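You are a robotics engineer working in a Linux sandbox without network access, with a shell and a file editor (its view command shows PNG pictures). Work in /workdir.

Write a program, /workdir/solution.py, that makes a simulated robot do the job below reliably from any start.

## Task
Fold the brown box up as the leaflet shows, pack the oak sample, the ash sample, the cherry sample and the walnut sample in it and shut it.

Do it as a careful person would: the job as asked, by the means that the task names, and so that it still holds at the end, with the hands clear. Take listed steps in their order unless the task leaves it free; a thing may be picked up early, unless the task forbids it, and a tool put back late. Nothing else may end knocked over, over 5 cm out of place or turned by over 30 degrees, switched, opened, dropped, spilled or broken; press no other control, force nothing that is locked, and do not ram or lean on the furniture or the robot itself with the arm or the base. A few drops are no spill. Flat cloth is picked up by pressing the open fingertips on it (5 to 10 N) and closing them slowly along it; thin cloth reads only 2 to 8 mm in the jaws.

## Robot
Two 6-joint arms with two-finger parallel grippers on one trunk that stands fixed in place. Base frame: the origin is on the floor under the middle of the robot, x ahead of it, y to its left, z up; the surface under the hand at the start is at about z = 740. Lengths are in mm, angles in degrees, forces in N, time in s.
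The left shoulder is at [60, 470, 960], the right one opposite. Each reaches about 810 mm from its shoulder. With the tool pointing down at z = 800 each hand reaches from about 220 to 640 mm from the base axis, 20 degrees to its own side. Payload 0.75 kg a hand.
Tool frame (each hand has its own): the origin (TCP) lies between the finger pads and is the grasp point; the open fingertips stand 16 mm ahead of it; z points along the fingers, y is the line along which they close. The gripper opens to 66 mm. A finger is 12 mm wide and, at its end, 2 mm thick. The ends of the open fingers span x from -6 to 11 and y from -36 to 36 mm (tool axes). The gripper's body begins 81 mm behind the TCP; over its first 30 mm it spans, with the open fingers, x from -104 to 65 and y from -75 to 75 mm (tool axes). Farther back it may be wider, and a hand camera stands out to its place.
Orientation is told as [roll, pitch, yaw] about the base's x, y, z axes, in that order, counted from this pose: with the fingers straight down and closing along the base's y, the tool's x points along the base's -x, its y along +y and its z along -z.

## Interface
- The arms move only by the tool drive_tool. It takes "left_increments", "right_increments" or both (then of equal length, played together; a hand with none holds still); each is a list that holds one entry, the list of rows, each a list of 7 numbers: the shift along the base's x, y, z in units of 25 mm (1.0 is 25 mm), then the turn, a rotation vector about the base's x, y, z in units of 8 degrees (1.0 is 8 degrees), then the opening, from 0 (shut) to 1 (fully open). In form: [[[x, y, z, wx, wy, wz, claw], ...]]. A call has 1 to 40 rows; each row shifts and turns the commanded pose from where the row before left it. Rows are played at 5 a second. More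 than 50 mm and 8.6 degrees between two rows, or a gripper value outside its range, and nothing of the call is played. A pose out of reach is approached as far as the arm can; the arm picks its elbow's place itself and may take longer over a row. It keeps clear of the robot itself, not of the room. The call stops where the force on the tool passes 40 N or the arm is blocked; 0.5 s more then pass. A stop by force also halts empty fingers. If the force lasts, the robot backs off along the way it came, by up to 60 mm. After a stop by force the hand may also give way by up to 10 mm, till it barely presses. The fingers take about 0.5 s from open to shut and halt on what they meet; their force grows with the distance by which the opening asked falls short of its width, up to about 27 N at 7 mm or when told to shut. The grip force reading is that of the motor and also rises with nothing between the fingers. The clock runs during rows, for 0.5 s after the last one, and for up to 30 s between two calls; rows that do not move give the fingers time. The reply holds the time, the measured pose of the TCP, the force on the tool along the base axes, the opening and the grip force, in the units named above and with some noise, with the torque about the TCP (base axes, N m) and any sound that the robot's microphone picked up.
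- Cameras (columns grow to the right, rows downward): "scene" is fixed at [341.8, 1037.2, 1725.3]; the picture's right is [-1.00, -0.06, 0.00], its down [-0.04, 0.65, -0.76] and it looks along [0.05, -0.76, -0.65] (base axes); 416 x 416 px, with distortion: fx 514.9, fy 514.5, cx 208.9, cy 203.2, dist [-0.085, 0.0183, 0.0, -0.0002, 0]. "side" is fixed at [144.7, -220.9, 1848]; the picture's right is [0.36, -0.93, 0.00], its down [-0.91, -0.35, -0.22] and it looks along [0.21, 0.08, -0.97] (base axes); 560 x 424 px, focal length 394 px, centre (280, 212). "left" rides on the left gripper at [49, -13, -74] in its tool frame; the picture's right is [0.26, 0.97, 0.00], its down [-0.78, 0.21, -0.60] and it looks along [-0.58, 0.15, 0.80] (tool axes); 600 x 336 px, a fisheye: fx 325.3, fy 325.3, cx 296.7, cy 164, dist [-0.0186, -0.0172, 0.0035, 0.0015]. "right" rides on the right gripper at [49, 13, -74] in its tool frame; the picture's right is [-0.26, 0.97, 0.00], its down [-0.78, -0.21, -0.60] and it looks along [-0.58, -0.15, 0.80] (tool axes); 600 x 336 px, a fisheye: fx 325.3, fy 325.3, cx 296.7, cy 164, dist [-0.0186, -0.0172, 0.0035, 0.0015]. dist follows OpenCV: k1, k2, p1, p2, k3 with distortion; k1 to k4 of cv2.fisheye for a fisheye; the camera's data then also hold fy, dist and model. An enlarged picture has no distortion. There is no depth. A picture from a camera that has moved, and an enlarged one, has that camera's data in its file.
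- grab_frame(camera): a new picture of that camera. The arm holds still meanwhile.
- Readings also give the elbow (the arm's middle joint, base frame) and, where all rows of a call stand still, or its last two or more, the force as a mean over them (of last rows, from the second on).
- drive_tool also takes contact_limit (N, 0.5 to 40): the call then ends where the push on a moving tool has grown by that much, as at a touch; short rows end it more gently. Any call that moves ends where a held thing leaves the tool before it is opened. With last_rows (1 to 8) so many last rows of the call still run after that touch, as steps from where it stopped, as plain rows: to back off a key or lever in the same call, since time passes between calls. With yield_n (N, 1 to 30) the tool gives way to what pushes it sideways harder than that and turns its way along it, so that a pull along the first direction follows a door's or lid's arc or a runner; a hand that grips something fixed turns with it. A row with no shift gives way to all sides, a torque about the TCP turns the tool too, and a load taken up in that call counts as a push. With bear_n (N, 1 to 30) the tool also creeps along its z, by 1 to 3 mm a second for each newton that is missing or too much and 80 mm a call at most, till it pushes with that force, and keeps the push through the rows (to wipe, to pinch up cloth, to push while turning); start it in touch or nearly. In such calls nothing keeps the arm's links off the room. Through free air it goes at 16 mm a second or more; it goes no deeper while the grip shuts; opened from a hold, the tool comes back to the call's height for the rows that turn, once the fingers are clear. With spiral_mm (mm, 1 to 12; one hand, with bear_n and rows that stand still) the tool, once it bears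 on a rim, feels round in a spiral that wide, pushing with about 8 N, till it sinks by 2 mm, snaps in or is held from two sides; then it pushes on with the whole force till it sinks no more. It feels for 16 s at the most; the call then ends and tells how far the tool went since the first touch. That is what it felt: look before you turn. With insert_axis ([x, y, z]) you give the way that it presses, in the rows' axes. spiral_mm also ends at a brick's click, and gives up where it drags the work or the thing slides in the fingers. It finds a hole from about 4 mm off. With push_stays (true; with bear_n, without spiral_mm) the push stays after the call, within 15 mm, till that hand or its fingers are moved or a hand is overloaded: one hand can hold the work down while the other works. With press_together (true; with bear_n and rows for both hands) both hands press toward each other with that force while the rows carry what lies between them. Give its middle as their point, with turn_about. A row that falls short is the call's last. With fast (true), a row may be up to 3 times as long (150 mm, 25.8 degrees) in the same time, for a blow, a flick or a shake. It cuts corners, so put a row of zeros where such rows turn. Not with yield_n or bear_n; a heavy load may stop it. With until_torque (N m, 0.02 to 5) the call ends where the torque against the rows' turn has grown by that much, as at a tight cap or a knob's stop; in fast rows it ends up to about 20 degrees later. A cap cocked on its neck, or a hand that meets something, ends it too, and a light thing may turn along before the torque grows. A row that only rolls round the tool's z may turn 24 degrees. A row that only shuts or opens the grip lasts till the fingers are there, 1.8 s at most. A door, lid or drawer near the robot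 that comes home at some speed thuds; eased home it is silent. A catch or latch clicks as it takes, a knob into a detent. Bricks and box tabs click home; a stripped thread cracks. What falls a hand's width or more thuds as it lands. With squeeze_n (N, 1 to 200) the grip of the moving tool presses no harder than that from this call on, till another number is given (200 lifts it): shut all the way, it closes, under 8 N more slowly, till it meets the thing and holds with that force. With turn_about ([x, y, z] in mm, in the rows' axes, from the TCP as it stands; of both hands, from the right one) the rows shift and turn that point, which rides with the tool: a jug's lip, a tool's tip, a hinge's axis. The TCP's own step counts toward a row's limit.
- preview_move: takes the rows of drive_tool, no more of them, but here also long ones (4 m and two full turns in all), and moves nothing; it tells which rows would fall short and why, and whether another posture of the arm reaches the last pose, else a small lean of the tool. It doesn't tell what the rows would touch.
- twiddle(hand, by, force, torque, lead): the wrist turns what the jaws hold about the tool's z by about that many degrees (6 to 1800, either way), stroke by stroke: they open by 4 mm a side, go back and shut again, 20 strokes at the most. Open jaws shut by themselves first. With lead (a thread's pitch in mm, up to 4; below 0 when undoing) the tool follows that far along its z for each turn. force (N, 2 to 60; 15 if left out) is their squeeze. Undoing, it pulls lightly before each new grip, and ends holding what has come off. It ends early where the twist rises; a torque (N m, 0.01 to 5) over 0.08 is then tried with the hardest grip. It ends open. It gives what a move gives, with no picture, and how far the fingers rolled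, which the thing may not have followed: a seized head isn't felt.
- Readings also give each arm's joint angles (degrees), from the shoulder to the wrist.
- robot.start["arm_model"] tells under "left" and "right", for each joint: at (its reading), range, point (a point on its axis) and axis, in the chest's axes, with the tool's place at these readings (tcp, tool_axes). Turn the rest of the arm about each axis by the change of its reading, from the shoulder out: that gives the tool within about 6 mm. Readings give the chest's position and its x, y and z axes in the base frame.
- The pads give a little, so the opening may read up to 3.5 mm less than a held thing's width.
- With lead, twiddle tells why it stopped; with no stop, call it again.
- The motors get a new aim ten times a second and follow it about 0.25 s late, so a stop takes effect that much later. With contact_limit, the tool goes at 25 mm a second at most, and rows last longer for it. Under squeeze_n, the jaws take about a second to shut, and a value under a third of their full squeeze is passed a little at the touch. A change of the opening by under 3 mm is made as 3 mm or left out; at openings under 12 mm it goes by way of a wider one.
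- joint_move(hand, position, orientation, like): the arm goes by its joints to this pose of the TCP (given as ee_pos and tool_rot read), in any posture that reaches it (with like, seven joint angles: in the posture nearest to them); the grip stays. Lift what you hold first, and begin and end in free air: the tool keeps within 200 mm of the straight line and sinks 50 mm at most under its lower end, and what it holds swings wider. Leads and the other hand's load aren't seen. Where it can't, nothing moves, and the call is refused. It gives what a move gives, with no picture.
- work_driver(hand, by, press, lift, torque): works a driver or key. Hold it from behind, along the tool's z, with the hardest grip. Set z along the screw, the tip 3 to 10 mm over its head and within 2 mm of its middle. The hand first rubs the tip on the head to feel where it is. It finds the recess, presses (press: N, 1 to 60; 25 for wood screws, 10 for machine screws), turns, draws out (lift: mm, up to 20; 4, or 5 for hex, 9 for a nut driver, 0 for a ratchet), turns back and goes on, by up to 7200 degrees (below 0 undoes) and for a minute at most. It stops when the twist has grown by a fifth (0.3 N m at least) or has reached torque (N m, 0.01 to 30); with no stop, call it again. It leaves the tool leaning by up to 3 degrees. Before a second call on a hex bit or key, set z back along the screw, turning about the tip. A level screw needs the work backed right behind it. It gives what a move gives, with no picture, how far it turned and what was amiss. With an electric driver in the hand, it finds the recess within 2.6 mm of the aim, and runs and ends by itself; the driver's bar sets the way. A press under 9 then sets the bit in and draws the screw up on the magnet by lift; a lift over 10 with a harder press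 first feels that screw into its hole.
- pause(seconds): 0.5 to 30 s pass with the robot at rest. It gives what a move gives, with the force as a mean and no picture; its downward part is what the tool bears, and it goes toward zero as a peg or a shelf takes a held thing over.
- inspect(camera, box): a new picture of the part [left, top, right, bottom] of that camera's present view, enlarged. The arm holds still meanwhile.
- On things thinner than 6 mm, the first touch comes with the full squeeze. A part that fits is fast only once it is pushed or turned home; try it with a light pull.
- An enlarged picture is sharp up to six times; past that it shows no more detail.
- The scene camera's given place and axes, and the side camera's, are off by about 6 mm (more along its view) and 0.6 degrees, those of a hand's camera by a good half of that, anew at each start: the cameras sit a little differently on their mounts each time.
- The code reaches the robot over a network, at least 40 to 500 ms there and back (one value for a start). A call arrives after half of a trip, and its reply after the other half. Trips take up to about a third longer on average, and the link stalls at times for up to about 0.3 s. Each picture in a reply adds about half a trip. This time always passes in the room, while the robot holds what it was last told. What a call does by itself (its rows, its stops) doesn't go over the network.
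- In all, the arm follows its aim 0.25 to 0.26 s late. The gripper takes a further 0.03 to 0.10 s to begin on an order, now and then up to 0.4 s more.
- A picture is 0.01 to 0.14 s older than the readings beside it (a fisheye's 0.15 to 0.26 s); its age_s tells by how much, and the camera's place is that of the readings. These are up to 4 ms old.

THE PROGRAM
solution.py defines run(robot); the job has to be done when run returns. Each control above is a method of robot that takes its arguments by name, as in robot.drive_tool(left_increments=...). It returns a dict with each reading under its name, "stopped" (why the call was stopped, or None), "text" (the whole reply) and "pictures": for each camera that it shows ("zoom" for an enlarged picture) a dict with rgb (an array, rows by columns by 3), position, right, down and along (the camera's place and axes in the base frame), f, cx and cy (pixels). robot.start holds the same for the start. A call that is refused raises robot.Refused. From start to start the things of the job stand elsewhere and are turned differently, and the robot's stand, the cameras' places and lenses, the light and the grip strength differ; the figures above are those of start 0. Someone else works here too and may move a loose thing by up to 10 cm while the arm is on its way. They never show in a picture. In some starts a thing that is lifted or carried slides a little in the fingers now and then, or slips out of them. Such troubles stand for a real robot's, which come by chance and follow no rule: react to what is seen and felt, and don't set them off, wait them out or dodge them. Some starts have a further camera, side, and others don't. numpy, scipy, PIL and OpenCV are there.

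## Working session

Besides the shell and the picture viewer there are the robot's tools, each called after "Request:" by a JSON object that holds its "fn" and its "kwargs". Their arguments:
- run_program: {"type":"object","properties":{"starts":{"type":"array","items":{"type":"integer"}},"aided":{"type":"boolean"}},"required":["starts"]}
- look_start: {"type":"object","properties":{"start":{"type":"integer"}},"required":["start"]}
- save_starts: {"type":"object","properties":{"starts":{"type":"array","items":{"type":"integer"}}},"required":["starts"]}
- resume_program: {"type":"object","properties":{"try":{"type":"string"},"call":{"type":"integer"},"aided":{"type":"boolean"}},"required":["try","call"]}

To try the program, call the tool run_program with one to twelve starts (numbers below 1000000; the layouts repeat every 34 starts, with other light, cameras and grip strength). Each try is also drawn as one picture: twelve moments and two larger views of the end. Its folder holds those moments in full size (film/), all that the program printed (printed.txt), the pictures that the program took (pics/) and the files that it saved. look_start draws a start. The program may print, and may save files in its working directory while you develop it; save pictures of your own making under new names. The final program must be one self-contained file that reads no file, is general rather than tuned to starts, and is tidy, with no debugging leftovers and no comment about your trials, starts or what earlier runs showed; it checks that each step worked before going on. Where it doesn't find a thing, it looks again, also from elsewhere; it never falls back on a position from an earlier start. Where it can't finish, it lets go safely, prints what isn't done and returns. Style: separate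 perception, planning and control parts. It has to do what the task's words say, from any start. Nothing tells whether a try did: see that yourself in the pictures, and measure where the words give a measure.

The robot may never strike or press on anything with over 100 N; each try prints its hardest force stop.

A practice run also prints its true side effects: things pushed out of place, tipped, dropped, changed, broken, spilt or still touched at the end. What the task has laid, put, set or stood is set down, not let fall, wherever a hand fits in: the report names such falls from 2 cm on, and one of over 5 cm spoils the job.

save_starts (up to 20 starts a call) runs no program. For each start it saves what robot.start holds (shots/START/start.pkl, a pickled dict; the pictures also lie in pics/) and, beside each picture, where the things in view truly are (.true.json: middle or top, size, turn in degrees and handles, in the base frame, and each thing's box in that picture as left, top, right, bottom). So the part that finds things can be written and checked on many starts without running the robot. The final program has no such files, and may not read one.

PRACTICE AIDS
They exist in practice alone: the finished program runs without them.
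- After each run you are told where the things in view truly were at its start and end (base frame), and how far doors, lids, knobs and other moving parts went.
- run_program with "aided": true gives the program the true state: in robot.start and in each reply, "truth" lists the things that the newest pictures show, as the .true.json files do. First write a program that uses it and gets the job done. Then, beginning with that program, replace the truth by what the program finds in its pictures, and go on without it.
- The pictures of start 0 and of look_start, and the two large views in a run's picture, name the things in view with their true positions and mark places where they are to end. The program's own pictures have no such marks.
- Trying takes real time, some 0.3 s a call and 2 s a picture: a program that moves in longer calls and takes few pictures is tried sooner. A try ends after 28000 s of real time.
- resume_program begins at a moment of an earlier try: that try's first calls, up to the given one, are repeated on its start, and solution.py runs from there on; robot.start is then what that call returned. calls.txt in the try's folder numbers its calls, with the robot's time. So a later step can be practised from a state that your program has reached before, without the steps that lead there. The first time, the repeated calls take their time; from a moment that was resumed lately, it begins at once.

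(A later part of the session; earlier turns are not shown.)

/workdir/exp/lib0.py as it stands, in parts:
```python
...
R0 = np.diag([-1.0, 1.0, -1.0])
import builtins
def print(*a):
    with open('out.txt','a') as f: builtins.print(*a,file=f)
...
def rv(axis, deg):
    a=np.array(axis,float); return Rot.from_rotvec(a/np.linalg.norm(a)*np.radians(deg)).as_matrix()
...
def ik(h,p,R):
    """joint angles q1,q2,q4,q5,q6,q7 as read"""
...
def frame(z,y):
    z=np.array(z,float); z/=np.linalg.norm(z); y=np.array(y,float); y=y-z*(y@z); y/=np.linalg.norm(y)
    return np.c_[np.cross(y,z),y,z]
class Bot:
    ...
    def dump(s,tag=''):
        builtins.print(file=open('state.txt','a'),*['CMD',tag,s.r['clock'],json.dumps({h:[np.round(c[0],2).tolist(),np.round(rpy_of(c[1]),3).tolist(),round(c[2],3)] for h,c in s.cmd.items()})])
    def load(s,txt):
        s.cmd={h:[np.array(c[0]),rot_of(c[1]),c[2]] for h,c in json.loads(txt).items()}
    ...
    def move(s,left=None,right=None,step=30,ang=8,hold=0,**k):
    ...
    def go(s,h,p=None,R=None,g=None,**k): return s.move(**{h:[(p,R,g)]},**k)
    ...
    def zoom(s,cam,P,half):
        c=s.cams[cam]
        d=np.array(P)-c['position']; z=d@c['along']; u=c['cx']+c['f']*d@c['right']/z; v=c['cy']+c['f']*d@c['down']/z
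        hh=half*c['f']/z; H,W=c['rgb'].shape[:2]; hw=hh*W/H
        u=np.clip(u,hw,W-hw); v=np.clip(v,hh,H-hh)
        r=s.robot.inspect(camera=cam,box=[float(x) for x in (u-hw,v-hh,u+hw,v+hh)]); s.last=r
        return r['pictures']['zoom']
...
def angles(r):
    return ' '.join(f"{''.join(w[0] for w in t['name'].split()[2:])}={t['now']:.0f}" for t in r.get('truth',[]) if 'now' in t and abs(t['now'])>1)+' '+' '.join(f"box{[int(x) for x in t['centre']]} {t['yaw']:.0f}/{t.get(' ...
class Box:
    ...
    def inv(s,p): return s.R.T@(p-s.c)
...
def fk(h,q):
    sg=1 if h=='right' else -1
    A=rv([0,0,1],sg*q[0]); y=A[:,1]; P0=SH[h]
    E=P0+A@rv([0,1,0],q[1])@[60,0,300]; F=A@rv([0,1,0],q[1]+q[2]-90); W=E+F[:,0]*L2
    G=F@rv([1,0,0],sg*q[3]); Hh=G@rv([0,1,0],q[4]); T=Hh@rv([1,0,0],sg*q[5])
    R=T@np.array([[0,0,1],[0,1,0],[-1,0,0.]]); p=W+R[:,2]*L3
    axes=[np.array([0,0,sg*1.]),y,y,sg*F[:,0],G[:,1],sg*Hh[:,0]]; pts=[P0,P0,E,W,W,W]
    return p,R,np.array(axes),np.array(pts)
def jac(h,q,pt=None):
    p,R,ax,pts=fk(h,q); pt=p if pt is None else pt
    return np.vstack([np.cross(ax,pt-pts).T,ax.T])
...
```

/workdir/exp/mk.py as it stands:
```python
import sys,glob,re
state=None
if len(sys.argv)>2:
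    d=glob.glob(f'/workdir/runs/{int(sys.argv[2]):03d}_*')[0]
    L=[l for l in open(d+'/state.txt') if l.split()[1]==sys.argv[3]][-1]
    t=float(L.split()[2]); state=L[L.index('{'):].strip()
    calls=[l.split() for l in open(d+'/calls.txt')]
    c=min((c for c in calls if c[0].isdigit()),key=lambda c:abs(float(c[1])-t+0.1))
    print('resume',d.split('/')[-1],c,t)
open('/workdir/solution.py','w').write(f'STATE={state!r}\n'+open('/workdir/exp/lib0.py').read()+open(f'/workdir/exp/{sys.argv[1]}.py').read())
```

View /tmp/m.png

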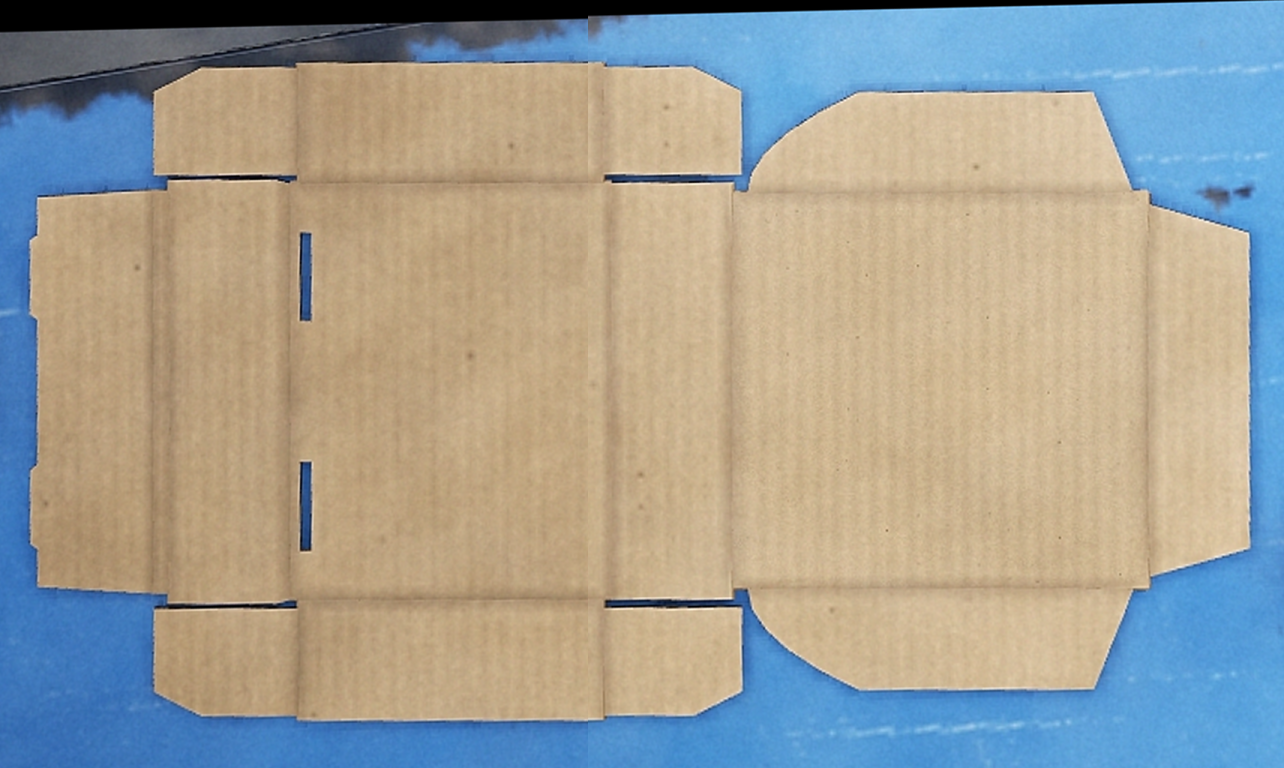

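```bash
cd /workdir
cat > src/00_head.py <<'E'
"""Fold a roll-end mailer box from its flat blank, pack four wood samples in it and shut it.

Lengths are in mm, angles in degrees. The parts are: geometry, perception, planning, control and the job.
"""
import math

import cv2
import numpy as np
from scipy.optimize import least_squares
from scipy.spatial.transform import Rotation

E
cat > src/10_geometry.py <<'E'

# ======================================================================================
# Geometry
# ======================================================================================

TABLE_Z = 740.0
X, Y, Z = np.eye(3)


def vec(*values):
    return np.array(values, float)


def unit(v):
    v = np.asarray(v, float)
    return v / np.linalg.norm(v)


def turn(axis, degrees):
    """Rotation matrix about an axis."""
    x, y, z = unit(axis)
    k = np.array([[0, -z, y], [z, 0, -x], [-y, x, 0]])
    a = math.radians(degrees)
    return np.eye(3) + math.sin(a) * k + (1 - math.cos(a)) * k @ k


def turn_by(rotvec):
    return Rotation.from_rotvec(rotvec, degrees=True).as_matrix()


def turn_between(start, end):
    """Rotation vector that takes one orientation to another."""
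    return Rotation.from_matrix(end @ start.T).as_rotvec(degrees=True)


def wrap(degrees):
    return (degrees + 180.0) % 360.0 - 180.0


class Pose:
    """A rigid placement: position p and axes R."""

    def __init__(self, p=(0, 0, 0), R=np.eye(3)):
        self.p = np.array(p, float)
        self.R = np.array(R, float)

    def __matmul__(self, other):
        if isinstance(other, Pose):
            return Pose(self.p + self.R @ other.p, self.R @ other.R)
        return np.asarray(other, float) @ self.R.T + self.p

    def inverse(self):
        return Pose(-self.R.T @ self.p, self.R.T)

    def shifted(self, by):
        return Pose(self.p + by, self.R)

    @property
    def yaw(self):
        return math.degrees(math.atan2(self.R[1, 0], self.R[0, 0]))


def on_table(x, y, yaw):
    return Pose((x, y, TABLE_Z), turn(Z, yaw))


# The box's frame lies under the middle of its floor: y toward the lid, z up.
CARD = 3.0
FLOOR_X, FLOOR_Y, WALL = 86.5, 91.6, 50.0
SAMPLE = vec(66, 46, 20)


def _whole(half):
    return half + [(-x, y) for x, y in reversed(half)]


def _panels():
    """name: (parent, point on the crease, crease's axis, outline on the flat blank)"""
    panels = {
        "floor": (None, (0, 0), X, _whole([(86.5, -91.6), (86.5, 91.6)])),
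        "front": ("floor", (0, -91.6), -X, _whole([(88.5, -142.0), (88.5, -97.0), (86.5, -91.6)])),
        "top": ("front", (0, -141.6), -X, _whole([(84.3, -148.5), (84.8, -141.6)])),
        "inner": ("top", (0, -148.5), -X, _whole([(29, -196.6), (33, -199.6), (62, -199.6), (66, -196.6),
                                                   (80.5, -196.6), (84.2, -148.5)])),
        "back": ("floor", (0, 91.6), X, _whole([(86.8, 91.6), (86.8, 141.6)])),
        "lid": ("back", (0, 141.6), X, _whole([(83, 141.6), (83, 314.6)])),
        "flap": ("lid", (0, 314.6), X, _whole([(77.5, 314.6), (65.4, 356.2)])),
    }
    for s, tag in ((1, "+"), (-1, "-")):
        def flip(points):
            return [(s * x, y) for x, y in points][::s]
        panels["side" + tag] = ("floor", (s * 86.5, 0), -s * Y,
                                flip([(86.5, -88.2), (137, -88.2), (137, 88.2), (86.5, 88.2)]))
        panels["front ear" + tag] = ("side" + tag, (s * 112, -88.2), -X,
                                     flip([(90.3, -148), (124.5, -148), (135.1, -128.5), (135.1, -88.2), (90.3, -88.2)]))
        panels["back ear" + tag] = ("side" + tag, (s * 112, 88.2), X,
                                    flip([(90.2, 88.2), (135, 88.2), (135, 125), (125, 145), (90.2, 145)]))
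        panels["wing" + tag] = ("lid", (s * 82, 228), -s * Y,
                                flip([(82, 147.5), (90.8, 149.7), (97.5, 154), (107.5, 164.5), (116.4, 178),
                                      (124.2, 193.6), (124.2, 291.2), (82, 308.6)]))
    return panels


PANELS = _panels()


def panel_poses(angles):
    """For each panel, the pose that takes its place on the flat blank to its place at these crease angles."""
    poses = {}
    for name, (parent, point, axis, _) in PANELS.items():
        if parent is None:
            poses[name] = Pose()
            continue
        R = turn(axis, angles.get(name, 0.0))
        crease = vec(*point, CARD / 2)
        poses[name] = poses[parent] @ Pose(crease - R @ crease, R)
    return poses


# The arms: waist, shoulder, elbow, forearm roll, wrist pitch, wrist roll.
SHOULDER = {"left": vec(60, 470, 960), "right": vec(60, -470, 960)}
SENSE = {"left": -1.0, "right": 1.0}
UPPER_ARM, FOREARM, HAND = vec(60, 0, 300), 300.0, 200.0
JOINT_RANGE = np.array([[-175, 175], [-104, 70], [2, 178], [-175, 175], [-105, 126], [-175, 175]], float)
WRIST_TO_TOOL = np.array([[0, 0, 1], [0, 1, 0], [-1, 0, 0.0]])
TOOL_DOWN = np.diag([-1.0, 1.0, -1.0])
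OPENING, TIP = 66.0, 16.5


def arm_chain(hand, q):
    """Tool pose, joint axes and points on them at joint angles q."""
    s = SENSE[hand]
    waist = turn(Z, s * q[0])
    elbow = SHOULDER[hand] + waist @ turn(Y, q[1]) @ UPPER_ARM
    forearm = waist @ turn(Y, q[1] + q[2] - 90)
    wrist = elbow + forearm[:, 0] * FOREARM
    rolled = forearm @ turn(X, s * q[3])
    R = rolled @ turn(Y, q[4]) @ turn(X, s * q[5]) @ WRIST_TO_TOOL
    axes = np.array([s * Z, waist[:, 1], waist[:, 1], s * forearm[:, 0], rolled[:, 1], s * R[:, 2]])
    points = np.array([SHOULDER[hand], SHOULDER[hand], elbow, wrist, wrist, wrist])
    return Pose(wrist + R[:, 2] * HAND, R), axes, points


def arm_joints(hand, tool):
    """Joint angles (elbow up, wrist bent down) for a tool pose, or None if it is out of reach."""
    s = SENSE[hand]
    w = tool.p - HAND * tool.R[:, 2] - SHOULDER[hand]
    upper, d = np.linalg.norm(UPPER_ARM), np.linalg.norm(w)
    if not 60 < d < upper + FOREARM - 0.5:
        return None
    azimuth, rise = math.degrees(math.atan2(w[1], w[0])), math.asin(w[2] / d)
    a = math.acos((upper ** 2 + d * d - FOREARM ** 2) / (2 * upper * d))
    b = math.acos((FOREARM ** 2 + d * d - upper ** 2) / (2 * FOREARM * d))
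    shoulder = 90 - math.degrees(rise + a + math.atan2(UPPER_ARM[0], UPPER_ARM[2]))
    pitch = math.degrees(b - rise)
    m = (turn(Z, azimuth) @ turn(Y, pitch)).T @ tool.R @ WRIST_TO_TOOL.T
    bend = math.degrees(math.acos(min(1.0, max(-1.0, m[0, 0]))))
    roll, spin = math.degrees(math.atan2(m[1, 0], -m[2, 0])), math.degrees(math.atan2(m[0, 1], m[0, 2]))
    return vec(s * azimuth, shoulder, pitch + 90 - shoulder, s * roll, bend, s * spin)


def tool_axes(along, closing):
    """Tool orientation with the fingers along one direction, closing as nearly as can be along another."""
    z = unit(along)
    y = unit(closing - z * np.dot(closing, z))
    return np.column_stack([np.cross(y, z), y, z])

E
cat > src/20_vision.py <<'E'

# ======================================================================================
# Perception
# ======================================================================================

class View:
    """A picture with its camera: pose has the picture's right, down and viewing direction as axes."""

    def __init__(self, picture):
        self.rgb = np.asarray(picture["rgb"])
        axes = np.column_stack([picture["right"], picture["down"], picture["along"]]).astype(float)
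        u, _, vt = np.linalg.svd(axes)
        self.pose = Pose(picture["position"], u @ vt)
        self.focal = vec(picture["f"], picture.get("fy", picture["f"]))
        self.centre = vec(picture["cx"], picture["cy"])
        self.dist = picture.get("dist")
        self.fisheye = picture.get("model") == "fisheye"
        self.size = vec(self.rgb.shape[1], self.rgb.shape[0])
        self.colour = cv2.GaussianBlur(self.rgb.astype(np.float32), (0, 0), 0.7)

    def project(self, points, pose=None):
        """Pixels of base-frame points; points outside the lens's field come out far off the picture."""
        pose = pose or self.pose
        c = (np.asarray(points, float) - pose.p) @ pose.R
        if self.fisheye:
            r = np.maximum(np.hypot(c[..., 0], c[..., 1]), 1e-9)
            t = np.arctan2(r, c[..., 2])
            valid = t < 1.3
            bent = t * (1 + sum(k * t ** (2 * i + 2) for i, k in enumerate(self.dist)))
            n = c[..., :2] * (bent / r)[..., None]
        else:
            n = c[..., :2] / np.maximum(c[..., 2:], 1e-6)
            r2 = np.minimum((n * n).sum(-1), 4.0)
            valid = (c[..., 2] > 1) & (r2 < 1.2)
            if self.dist is not None:
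                k1, k2, p1, p2, k3 = self.dist
                x, y = n[..., 0], n[..., 1]
                g = 1 + r2 * (k1 + r2 * (k2 + r2 * k3))
                n = np.stack([x * g + 2 * p1 * x * y + p2 * (r2 + 2 * x * x),
                              y * g + p1 * (r2 + 2 * y * y) + 2 * p2 * x * y], -1)
        return np.where(valid[..., None], n * self.focal + self.centre, -1e4)

    def contains(self, pixels, margin=1.0):
        return ((pixels >= margin) & (pixels <= self.size - margin)).all(-1)

    def sample(self, pixels):
        """Colours at pixels (rows x columns x 2); black outside the picture."""
        p = (pixels - 0.5).astype(np.float32)
        return cv2.remap(self.colour, p[..., 0], p[..., 1], cv2.INTER_LINEAR, borderMode=cv2.BORDER_CONSTANT)


def blueness(colour):
    """About 0.4 on the blue table, 0 on grey or black things and -0.25 on card, in light and shade alike."""
    return (colour[..., 2] - colour[..., 0]) / (colour[..., 2] + colour[..., 0] + 25.0)


def table_like(colour):
    return (blueness(colour) > 0.13) & (colour[..., 2] > 40)


def card_like(colour):
    return (blueness(colour) < -0.07) & (colour[..., 0] > 50)


def table_grid(step, low=(100, -760), high=(900, 760), z=TABLE_Z):
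    xs, ys = np.meshgrid(np.arange(low[0], high[0], step), np.arange(low[1], high[1], step), indexing="ij")
    return np.stack([xs, ys, np.full(xs.shape, float(z))], -1)


def find_blank(views, step=5.0):
    """Rough pose of the flat blank: its shape is matched to a top view made of all pictures."""
    grid = table_grid(step, (-300, -1000), (1100, 1000), TABLE_Z + CARD)
    card = np.zeros(grid.shape[:2], np.float32)
    table = np.zeros_like(card)
    for view in views:
        colour = view.sample(view.project(grid))
        card += card_like(colour)
        table += table_like(colour)
    card, table = card / len(views), table / len(views)
    half = int(400 / step)
    best = (-np.inf, None)
    for yaw in range(0, 360, 3):
        shape = np.zeros((2 * half + 1, 2 * half + 1), np.uint8)
        for _, _, _, outline in PANELS.values():
            points = np.array(outline) @ turn(Z, yaw)[:2, :2].T / step + half
            cv2.fillPoly(shape, [np.round(points[:, ::-1] * 16).astype(np.int32)], 1, shift=4)
        rim = (cv2.dilate(shape, np.ones((9, 9))) - shape).astype(np.float32)
        score = cv2.matchTemplate(card - table, shape.astype(np.float32) - rim, cv2.TM_CCORR)
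        _, top, _, (column, row) = cv2.minMaxLoc(score)
        if top > best[0]:
            best = (top, on_table(*grid[row + half, column + half, :2], yaw), top / shape.sum())
    return best[1], best[2]


def _rim_points(spacing=4.0):
    """Points along the free edges of every panel, with their outward normals, on the flat blank."""
    outlines = {name: np.array(panel[3], np.float32) for name, panel in PANELS.items()}
    rims = {}
    for name, outline in outlines.items():
        points, normals = [], []
        for a, b in zip(outline, np.roll(outline, -1, 0)):
            length = np.linalg.norm(b - a)
            normal = vec(b[1] - a[1], a[0] - b[0]) / length
            for t in np.arange(2.0, length - 1.9, spacing):
                point = a + (b - a) * t / length
                probe = tuple(float(v) for v in point + 0.8 * normal)
                if all(cv2.pointPolygonTest(o, probe, False) < 0 for o in outlines.values()):
                    points.append([*point, CARD / 2])
                    normals.append([*normal, 0])
        rims[name] = (np.array(points).reshape(-1, 3), np.array(normals).reshape(-1, 3))
    return rims


RIMS = _rim_points()


def edge_offsets(view, pixels, normals, reach):
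    """How far along its normal each pixel is from a step from card to table, and where there is a clear one."""
    steps = np.arange(-reach - 4, reach + 4.01, 0.5)
    colour = view.sample(pixels[:, None] + steps[None, :, None] * normals[:, None])
    contrast = colour[..., 2] - colour[..., 0]
    inner, outer = slice(0, -12), slice(12, None)
    fits = card_like(colour)[:, inner] & table_like(colour)[:, outer]
    rise = np.where(fits, contrast[:, 8:-4] - contrast[:, 4:-8], -1.0)
    rise = rise * np.exp(-0.5 * (steps[6:-6] / (1.2 * reach)) ** 2)
    index = rise.argmax(1)
    rows = np.arange(len(pixels))
    window = contrast[rows[:, None], index[:, None] + np.arange(13)]
    slope = np.maximum(np.diff(window, axis=1), 0) ** 2 + 1e-6
    offset = steps[index] + 0.25 + 0.5 * (slope @ np.arange(12)) / slope.sum(1)
    return offset, (rise[rows, index] > 4) & view.contains(pixels + offset[:, None] * normals, 4)


def blank_edges(view, camera, box, reach, panels=RIMS):
    """Matches the flat panels' rims to a picture: box-frame points, and the line in the picture for each."""
    points = np.vstack([RIMS[name][0] for name in panels])
    normals = np.vstack([RIMS[name][1] for name in panels])
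    facing = (((box.inverse() @ camera.p) - points) * normals).sum(1) > 0
    points = points + np.outer(np.where(facing, -CARD / 2, CARD / 2), Z)
    pixels = view.project(box @ points, camera)
    seen = view.contains(pixels, -reach)
    points, normals, pixels = points[seen], normals[seen], pixels[seen]
    if not len(points):
        return points, pixels, pixels
    along = view.project(box @ (points + np.cross(Z, normals)), camera) - pixels
    across = np.column_stack([along[:, 1], -along[:, 0]])
    across /= np.maximum(np.linalg.norm(across, axis=1, keepdims=True), 1e-9)
    across *= np.sign(((view.project(box @ (points + normals), camera) - pixels) * across).sum(1))[:, None]
    offset, clear = edge_offsets(view, pixels, across, reach)
    return points[clear], (pixels + offset[:, None] * across)[clear], across[clear]

E
cat > exp/dev.py <<'E'
import sys,glob,json,pickle,os
for _f in sorted(glob.glob('/workdir/src/*.py')): exec(compile(open(_f).read(),_f,'exec'))
from PIL import Image
np.set_printoptions(precision=1, suppress=True, linewidth=200)
def loadview(png):
    c=json.load(open(png[:-4]+'.json')); c['rgb']=np.array(Image.open(png).convert('RGB')); return View(c)
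def truth(s):
    th={}
    for f in glob.glob(f'/workdir/shots/{s}/pics/*.true.json'):
        for t in json.load(open(f))['things']: th.setdefault(t['name'],t)
    return th
def truebox(th):
    if isinstance(th,list): th={t['name']:t for t in th}
    b=th['brown box']; A=[[0,0]];Bp=[b['centre'][:2]]
    ref={'lid':(0,228.2),'lid flap':(0,335.1),'inner wall':(0,-173),'front wall':(0,-116.7),'back wall':(0,116.7),'right side':(111.7,0),'left side':(-111.7,0),'right front ear':(111.6,-117.4),'left front ear':(-111.6,-117.4),'right back ear':(111.6,116.2),'left back ear':(-111.6,116.2),'right lid wing':(101.5,231.5),'left lid wing':(-101.5,231.5)}
    for n,p in ref.items():
        t=th.get('brown box '+n)
        if t and t['centre'][2]<743: A.append(p);Bp.append(t['centre'][:2])
    if len(A)<4: return on_table(*b['centre'][:2],b['yaw'])
    A=np.array(A,float);Bp=np.array(Bp); a=A-A.mean(0);c=Bp-Bp.mean(0)
    y=np.degrees(np.arctan2((a[:,0]*c[:,1]-a[:,1]*c[:,0]).sum(),(a*c).sum()))
    return on_table(*(Bp.mean(0)-turn(Z,y)[:2,:2]@A.mean(0)),y)
def loadlog(f):
    out=[]
    with open(f,'rb') as fh:
        while True:
            try: out.append(pickle.load(fh))
            except EOFError: return out
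def rundir(n): return glob.glob(f'/workdir/runs/{int(n):03d}_*')[0]
E
cat > /tmp/t.py <<'E'
exec(open('exp/dev.py').read())
import time
for s in range(0,34):
    d=pickle.load(open(f'shots/{s}/start.pkl','rb')); T=truebox(truth(s)); out=[]
    for cams in (['scene','side'],['scene']):
        t=time.time(); B,sc=find_blank([View(d['pictures'][c]) for c in cams])
        out.append(f'{np.linalg.norm((B.p-T.p)[:2]):.0f}mm {wrap(B.yaw-T.yaw):.0f}d {sc:.2f}')
    print(s,out,end=' | ' if s%3<2 else '\n')
print(time.time()-t)
for h in SHOULDER:
    q=np.array(d[h+'_joint angles'])[[0,1,3,4,5,6]]; q+=[5,3,2,40,-10,30]; print(q,arm_joints(h,arm_chain(h,q)[0]))
E
python3 /tmp/t.py
```

```text
0 ['5mm 0d 1.07', '9mm 0d 1.09'] | 1 ['3mm -1d 0.97', '10mm -1d 1.09'] | 2 ['9mm 0d 1.00', '16mm 0d 1.15']
3 ['11mm 1d 1.06', '15mm 1d 1.20'] | 4 ['9mm 1d 0.85', '9mm 1d 0.78'] | 5 ['3mm -0d 1.06', '3mm -0d 1.15']
6 ['9mm -1d 1.05', '21mm -1d 1.10'] | 7 ['3mm 1d 1.09', '2mm 1d 1.17'] | 8 ['2mm -1d 1.04', '3mm -1d 1.18']
9 ['2mm -2d 1.13', '8mm -2d 1.17'] | 10 ['19mm 1d 0.94', '19mm 1d 1.11'] | 11 ['28mm -0d 0.89', '42mm 3d 1.13']
12 ['3mm 1d 1.05', '24mm 1d 1.08'] | 13 ['9mm 1d 1.02', '15mm 1d 1.22'] | 14 ['21mm -0d 0.94', '26mm -0d 1.19']
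15 ['13mm -1d 0.88', '14mm -1d 0.77'] | 16 ['8mm -0d 0.95', '8mm -0d 0.99'] | 17 ['4mm 1d 1.02', '8mm 1d 1.09']
18 ['15mm 2d 1.03', '21mm -1d 1.14'] | 19 ['11mm -1d 0.85', '11mm -1d 0.99'] | 20 ['7mm -1d 1.13', '7mm -1d 1.18']
21 ['5mm -1d 0.98', '8mm -1d 0.98'] | 22 ['4mm 1d 1.00', '6mm 1d 1.08'] | 23 ['8mm 0d 1.02', '11mm 0d 1.11']
24 ['9mm 0d 0.85', '9mm 0d 0.87'] | 25 ['8mm 1d 1.00', '4mm -2d 1.19'] | 26 ['7mm -1d 0.93', '7mm -1d 0.99']
27 ['1mm -1d 1.14', '1mm -1d 1.17'] | 28 ['8mm 1d 0.95', '13mm 1d 1.13'] | 29 ['9mm 1d 0.89', '9mm 1d 0.99']
30 ['5mm 0d 1.02', '8mm 0d 1.11'] | 31 ['4mm 1d 1.08', '11mm 1d 1.17'] | 32 ['5mm -1d 0.85', '4mm 2d 0.78']
33 ['23mm 1d 1.00', '27mm 1d 1.21'] | 0.23110103607177734
[60.2 35.1 58.  40.  83.2 84.8] [60.2 35.1 58.  40.  83.2 84.8]
[45.1  9.7 98.3 40.  68.2 69.9] [45.1  9.7 98.3 40.  68.2 69.9]
```

```bash
cd /workdir; sed -i "s#open('/workdir/solution.py','w').write(f'STATE={state!r}\\\\n'+#open('/workdir/solution.py','w').write(''.join(open(f).read() for f in sorted(glob.glob('/workdir/src/[012]*.py')))+f'STATE={state!r}\\\\n'+#" exp/mk.py; tail -1 exp/mk.py
cat >> exp/lib0.py <<'E'
def jmove(b,h,q1,g=None,hold=1):
    q0=ik(h,b.cmd[h][0],b.cmd[h][1]); n=int(np.abs(q1-q0).max()/6)+1
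    b.move(**{h:[(*fk(h,q0+(q1-q0)*(i+1)/n)[:2],g) for i in range(n)]},step=45,hold=hold)
def lowest(h,q):
    p,R,_,_=fk(h,q)
    pts=np.array([[0,35,17],[0,-35,17],[20,76,-72],[-20,76,-72],[20,-76,-72],[-20,-76,-72],[-113,25,-115],[-113,-25,-115],[-113,25,-158],[-113,-25,-158],[65,25,-66],[65,-25,-66],[0,0,-200]])@R.T+p
    return pts
E
cat > exp/e6.py <<'E'
def run(robot):
    b=Bot(robot); B=Box(robot.start); rng=np.random.default_rng(1)
    park={'left':np.array([-10,-25,100,0,95,0.]),'right':np.array([-10,-25,100,0,95,0.])}
    jmove(b,'right',park['right'])
    data=[]
    for h in ('left','right'):
        n=0
        while n<22:
            az=rng.uniform(0,360); tilt=rng.uniform(0,58); z=rv([0,0,1],az)@rv([0,1,0],tilt)@np.array([0,0,-1.])
            R=frame(z,rng.normal(size=3)); look=R@np.array([-.58,0,.8])
            if look[2]>-0.6: continue
            T=B.P(rng.uniform(-60,60),rng.uniform(-140,250),0); cam=T-look*rng.uniform(220,330)
            p=cam-R@np.array([49,0,-74.]); q=ik(h,p,R)
            if q is None or q[4]<20 or q[4]>115 or abs(q[3])>110 or abs(q[5])>150 or q[1]>66 or q[2]<15 or q[2]>150: continue
            q0=ik(h,b.cmd[h][0],b.cmd[h][1])
            P=np.vstack([lowest(h,q0+(q-q0)*t) for t in np.linspace(0.1,1,10)])
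            if P[:,2].min()<800 or (P[:,0]>530).any() or ((P[:,0]<230)&(P[:,2]<900)).any() or (SENSE[h]*P[:,1]<-300).any(): continue
            jmove(b,h,q,hold=2); n+=1
            pic=robot.grab_frame(camera=h)['pictures'][h]
            data.append((h,{k:v for k,v in b.r.items() if k not in('pictures','text')},list(b.cmd[h]),pic))
        b.go(h,b.cmd[h][0]+[0,0,60]); jmove(b,h,park[h])
    pickle.dump((robot.start['truth'],data),open('cal.pkl','wb'))
E
python3 exp/mk.py e6
```

```text
open('/workdir/solution.py','w').write(''.join(open(f).read() for f in sorted(glob.glob('/workdir/src/[012]*.py')))+f'STATE={state!r}\n'+open('/workdir/exp/lib0.py').read()+open(f'/workdir/exp/{sys.argv[1]}.py').read())
```

Request:
{"fn": "run_program", "kwargs": {"starts": [0,8], "aided": true}}

```text
start 0: the simulator could not run this start; take another

start 8: the program crashed; ended at 122 s after 47 calls; force stops 0; side effects: none; picture: runs/012_start8/film.png
truly, at the start (base frame, mm): brown box middle [433.0, -95.0, 741.0], turned 4.0 degrees; oak sample middle [307.0, 380.0, 750.0], turned 78.0 degrees; brown box inside top [433.0, -93.0, 743.0], turned 4.0 degrees; ash sample middle [304.0, -338.0, 750.0], turned -121.0 degrees; cherry sample middle [506.0, 308.0, 750.0], turned -62.0 degrees; walnut sample middle [547.0, -351.0, 750.0], turned 16.0 degrees; brown box front wall middle [441.0, -211.0, 741.0], turned to -0.0 degrees (shut 90.0, open 0.0); brown box left front ear middle [330.0, -219.0, 741.0], turned to -0.0 degrees (shut 90.0, open 0.0); brown box left side middle [322.0, -102.0, 741.0], turned to 0.0 degrees (shut 90.0, open 0.0); brown box wall top middle [443.0, -239.0, 741.0], turned to -0.0 degrees (shut 90.0, open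 0.0); brown box inner wall middle [445.0, -267.0, 741.0], turned to 0.0 degrees (shut 90.0, open 0.0); brown box left lid wing middle [317.0, 130.0, 741.0], turned to 0.0 degrees (shut 90.0, open 0.0); brown box lid middle [418.0, 133.0, 741.0], turned to 0.0 degrees (shut 90.0, open 0.0); brown box left back ear middle [314.0, 14.0, 741.0], turned to 0.0 degrees (shut 90.0, open 0.0); brown box right front ear middle [552.0, -204.0, 741.0], turned to -0.0 degrees (shut 90.0, open 0.0); brown box right side middle [545.0, -87.0, 741.0], turned to 0.0 degrees (shut 90.0, open 0.0)
truly, at the end (base frame, mm): brown box middle [433.0, -95.0, 741.0], turned 4.0 degrees; oak sample middle [307.0, 380.0, 750.0], turned 78.0 degrees; brown box inside top [433.0, -93.0, 743.0], turned 4.0 degrees; ash sample middle [304.0, -338.0, 750.0], turned -121.0 degrees; cherry sample middle [506.0, 308.0, 750.0], turned -62.0 degrees; walnut sample middle [547.0, -351.0, 750.0], turned 16.0 degrees; brown box left back ear middle [314.0, 14.0, 741.0], turned to 0.0 degrees (shut 90.0, open 0.0); brown box back wall middle [426.0, 22.0, 741.0], turned to -0.0 degrees (shut 90.0, open 0.0); brown box left side middle [322.0, -102.0, 741.0], turned to 0.0 degrees (shut 90.0, open 0.0); brown box left lid wing middle [317.0, 130.0, 741.0], turned to 0.0 degrees (shut 90.0, open 0.0); brown box lid middle [418.0, 133.0, 741.0], turned to 0.0 degrees (shut 90.0, open 0.0); brown box right back ear middle [537.0, 29.0, 741.0], turned to 0.0 degrees (shut 90.0, open 0.0); brown box left front ear middle [330.0, -219.0, 741.0], turned to -0.0 degrees (shut 90.0, open 0.0); brown box right side middle [545.0, -87.0, 741.0], turned to 0.0 degrees (shut 90.0, open 0.0); brown box right lid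 wing middle [519.0, 143.0, 741.0], turned to 0.0 degrees (shut 90.0, open 0.0); brown box front wall middle [441.0, -211.0, 741.0], turned to -0.0 degrees (shut 90.0, open 0.0)
truly, parts that move: brown box front wall turns from 90 (shut) to 0 (open) degrees: -0 at the start, -0 to -0 on the way, -0 at the end; brown box left front ear turns from 90 (shut) to 0 (open) degrees: -0 at the start, -0 to -0 on the way, -0 at the end; brown box left side turns from 90 (shut) to 0 (open) degrees: 0 at the start, 0 to 0 on the way, 0 at the end; brown box wall top turns from 90 (shut) to 0 (open) degrees: -0 at the start, -0 to -0 on the way, -0 at the end; brown box inner wall turns from 90 (shut) to 0 (open) degrees: 0 at the start, 0 to 0 on the way, 0 at the end; brown box left lid wing turns from 90 (shut) to 0 (open) degrees: 0 at the start, 0 to 0 on the way, 0 at the end; brown box lid turns from 90 (shut) to 0 (open) degrees: 0 at the start, 0 to 0 on the way, 0 at the end; brown box left back ear turns from 90 (shut) to 0 (open) degrees: 0 at the start, 0 to 0 on the way, 0 at the end
Traceback (most recent call last):
  File "solution.py", line 479, in run
    b.go(h,b.cmd[h][0]+[0,0,60]); jmove(b,h,park[h])
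                                  ~~~~~^^^^^^^^^^^^^
  File "solution.py", line 453, in jmove
    q0=ik(h,b.cmd[h][0],b.cmd[h][1]); n=int(np.abs(q1-q0).max()/6)+1
                                                   ~~^~~
TypeError: unsupported operand type(s) for -: 'float' and 'NoneType'
```

```bash
cd /workdir; ls runs; cat > exp/pnp.py <<'E'
exec(open('/workdir/exp/dev.py').read())
def pnp(view,box,tool,verbose=False):
    x=np.zeros(6)
    def cam(x):
        D=turn_by(x[3:]); return Pose(tool.p+x[:3]+D@(view.pose.p-tool.p),D@view.pose.R)
    for reach in (40,25,14,8,4,3):
        P,px,n=blank_edges(view,cam(x),box,reach)
        if len(P)<20: return None
        f=lambda x: np.r_[((view.project(box@P,cam(x))-px)*n).sum(1),x[:3]/15,x[3:]/4]
        r=least_squares(f,x,loss='cauchy',f_scale=max(0.7,reach/6)); x=r.x
    res=f(x)[:-6]; cov=np.linalg.inv(r.jac.T@r.jac)
    return x,len(P),np.median(np.abs(res)),np.sqrt(np.diag(cov)),cam(x),(P,px,n)
def draw(view,cam,box,angles={},pts=None,col=(255,0,0)):
    im=view.rgb.copy(); PP=panel_poses(angles)
    for name,(_,_,_,o) in PANELS.items():
        o=np.array(o+[o[0]]); t=np.linspace(0,1,12)[:,None]
        p=np.vstack([a+(b-a)*t for a,b in zip(o[:-1],o[1:])]); u=view.project(box@(PP[name]@np.c_[p,np.full(len(p),1.5)]),cam)
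        for a,b in zip(u[:-1],u[1:]):
            if min(a[0],b[0])>-2000: cv2.line(im,tuple(((a-.5)*16).astype(int)),tuple(((b-.5)*16).astype(int)),col,1,cv2.LINE_AA,4)
    if pts is not None:
        for p in pts: cv2.circle(im,tuple(((p-.5)*16).astype(int)),20,(0,255,0),-1,cv2.LINE_AA,4)
    return im
def grid(ims,cols,scale=1,out='/tmp/m.png'):
    h=max(i.shape[0] for i in ims); w=max(i.shape[1] for i in ims)
    W=np.zeros((h*((len(ims)+cols-1)//cols),w*cols,3),'u1')
    for k,i in enumerate(ims): W[h*(k//cols):h*(k//cols)+i.shape[0],w*(k%cols):w*(k%cols)+i.shape[1]]=i
    cv2.imwrite(out,cv2.resize(W[...,::-1],None,fx=scale,fy=scale,interpolation=cv2.INTER_AREA))
def toolpose(r,h): return Pose(r[h+'_ee_pos'],Rotation.from_euler('xyz',r[h+'_tool_rot'],degrees=True).as_matrix()@TOOL_DOWN)
E
cat > /tmp/t.py <<'E'
exec(open('exp/pnp.py').read())
d=rundir(12); box=truebox(truth(8)); log=loadlog(d+'/log.pkl'); ims=[]
fs=sorted(glob.glob(d+'/pics/*left.png'))[1:]
for f,(cmd,r) in zip(fs,log[1:]):
    v=loadview(f); tool=toolpose(r,'left'); o=pnp(v,box,tool)
    if o is None: print('none'); continue
    x,n,med,sd,cam,(P,px,_)=o
    print(arm_joints('left',tool).round(),'dp',x[:3],'tool',x[:3]@tool.R,'dR',x[3:]@tool.R,n,'%.2f'%med,'sd%.1f'%sd[:3].max())
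    ims.append(draw(v,cam,box,pts=px))
print(tool.inverse()@v.pose.p)
grid(ims[:6],3,0.8)
E
python3 /tmp/t.py
```

```text
003_start2
004_start0
005_start0
006_start0
007_start0
008_start0
009_start0
010_start0
011_start0
012_start0
012_start8
[69. 52. 41. -2. 87. 68.] dp [ 29.  -19.2 -37. ] tool [-28.3 -19.3  37.4] dR [ -2.9 -16.6   7. ] 141 0.39 sd1.6
[ 59.  13. 113. -35.  47. -64.] dp [58.8  3.5  3.3] tool [46.2 27.5 24.2] dR [-3.9 -1.5  6.9] 28 0.14 sd15.8
none
[ 53.  47.  53.   3.  80. -97.] dp [ -88.4   -0.5 -146.9] tool [-67.9 -47.8 149.9] dR [-35.3   8.1 -11. ] 53 0.64 sd25.1
none
[ 75.  45.  58. -15.  61. 119.] dp [-846.5   -4.1 -141.8] tool [ 663.2  534.3 -106.4] dR [ 29.9 -13.   43.9] 236 0.45 sd134.7
[65. 26. 88. -9. 58. 17.] dp [-168.6  -40.4  -75.9] tool [  81.2 -164.5   46.6] dR [-32.6 -13.3   4.3] 175 0.48 sd12.6
[ 71.  45.  50.  -8.  83. 127.] dp [-2236.9    -0.6  -203.6] tool [1281.  1841.2 -119.3] dR [ 42.3 -21.6  32.4] 196 0.44 sd429.4
none
[ 65.  52.  45.  -6.  82. -48.] dp [   0.4 1501.6 -155.6] tool [1357.8 -630.3  195.7] dR [-23.7 -28.4   0.1] 163 0.14 sd493.1
[  43.   37.   80.   13.   56. -137.] dp [ 21.7 155.9 -87.8] tool [  43.3 -167.7   50. ] dR [-18.   14.2  11.7] 111 0.47 sd1.6
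none
none
[65. 28. 85. -1. 71. 33.] dp [   5.3 -153.1  -68.9] tool [ -90.8 -129.3   57.2] dR [-24.2 -10.5 -13.1] 156 0.61 sd4.5
[ 66.  38.  70. -19.  83.  -1.] dp [-377.5    0.4 -131.4] tool [ 100.9 -384.7   40.4] dR [-45.2   1.6 -16.7] 177 0.22 sd22.9
[ 46.  24.  88.  -7.  66. -75.] dp [ 86.3  57.4 -35.9] tool [91.5 36.5 48.2] dR [-7.3 -3.7  4.3] 73 0.52 sd9.4
none
none
none
none
[ 62.  55.  40.   2.  84. 122.] dp [204.8   2.4  -9.1] tool [-105.  -175.9    5.5] dR [  5.4  -9.  -31.7] 66 1.65 sd10.4
[  59.   46.   57.  -11.   54. -116.] dp [-94.8 -42.1 -36.6] tool [-104.2   33.2   12.5] dR [ 2.1 33.1 -5.8] 46 0.95 sd5.3
[ 48.7 -13.8 -74. ]
```

View /tmp/m.png

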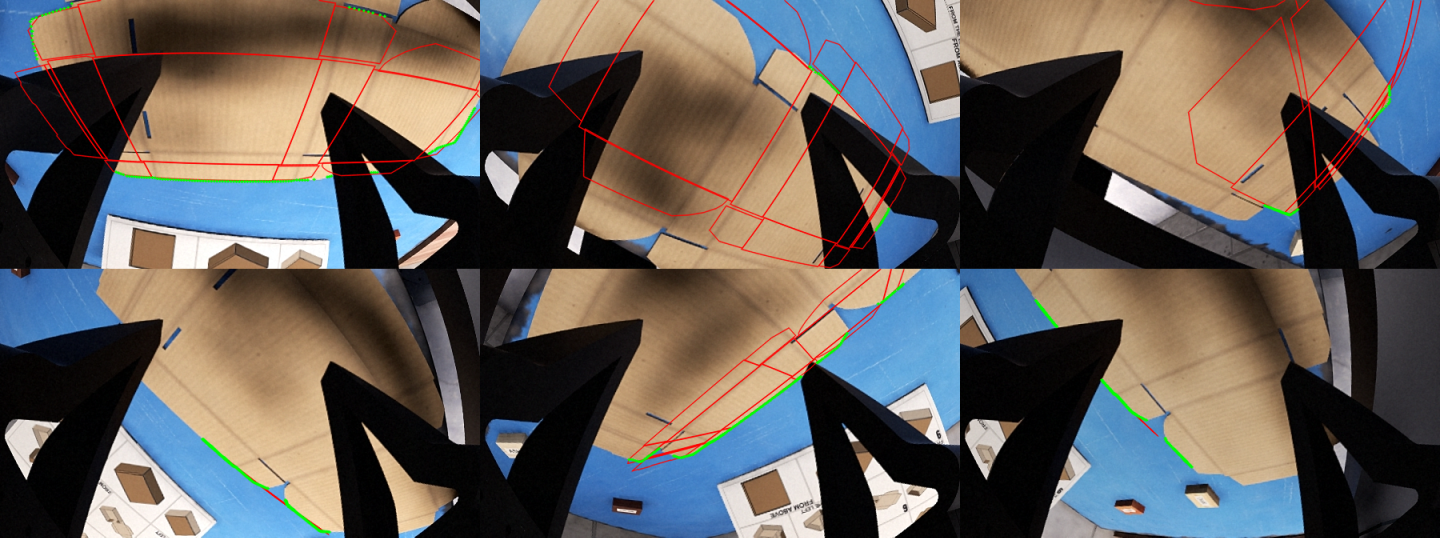

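```bash
cd /workdir; ls runs/012_start0 runs/012_start0/pics | tail -12; tail -2 runs/012_start0/calls.txt
python3 - <<'E'
s=open('exp/lib0.py').read()
s=s.replace("import builtins\n","""import builtins, signal
def _dog(*a): raise SystemExit('watchdog')
if 'STATE' in globals(): signal.signal(signal.SIGALRM,_dog); signal.alarm(700)
""",1)
open('exp/lib0.py','w').write(s)
E
cat > /tmp/t.py <<'E'
exec(open('exp/pnp.py').read())
d=rundir(12).replace('start0','start8'); box=truebox(truth(8)); log=loadlog(d+'/log.pkl'); ims=[]
fs=sorted(glob.glob(d+'/pics/*left.png'))[1:]
for f,(cmd,r) in list(zip(fs,log[1:]))[:6]:
    v=loadview(f); ims.append(draw(v,v.pose,box))
grid(ims[:6],3,0.8)
E
python3 /tmp/t.py
```

```text
047_left.json
047_left.png
050_left.json
050_left.png
052_left.json
052_left.png
055_left.json
055_left.png
058_left.json
058_left.png
062_left.json
062_left.pngtail: cannot open 'runs/012_start0/calls.txt' for reading: No such file or directory
```

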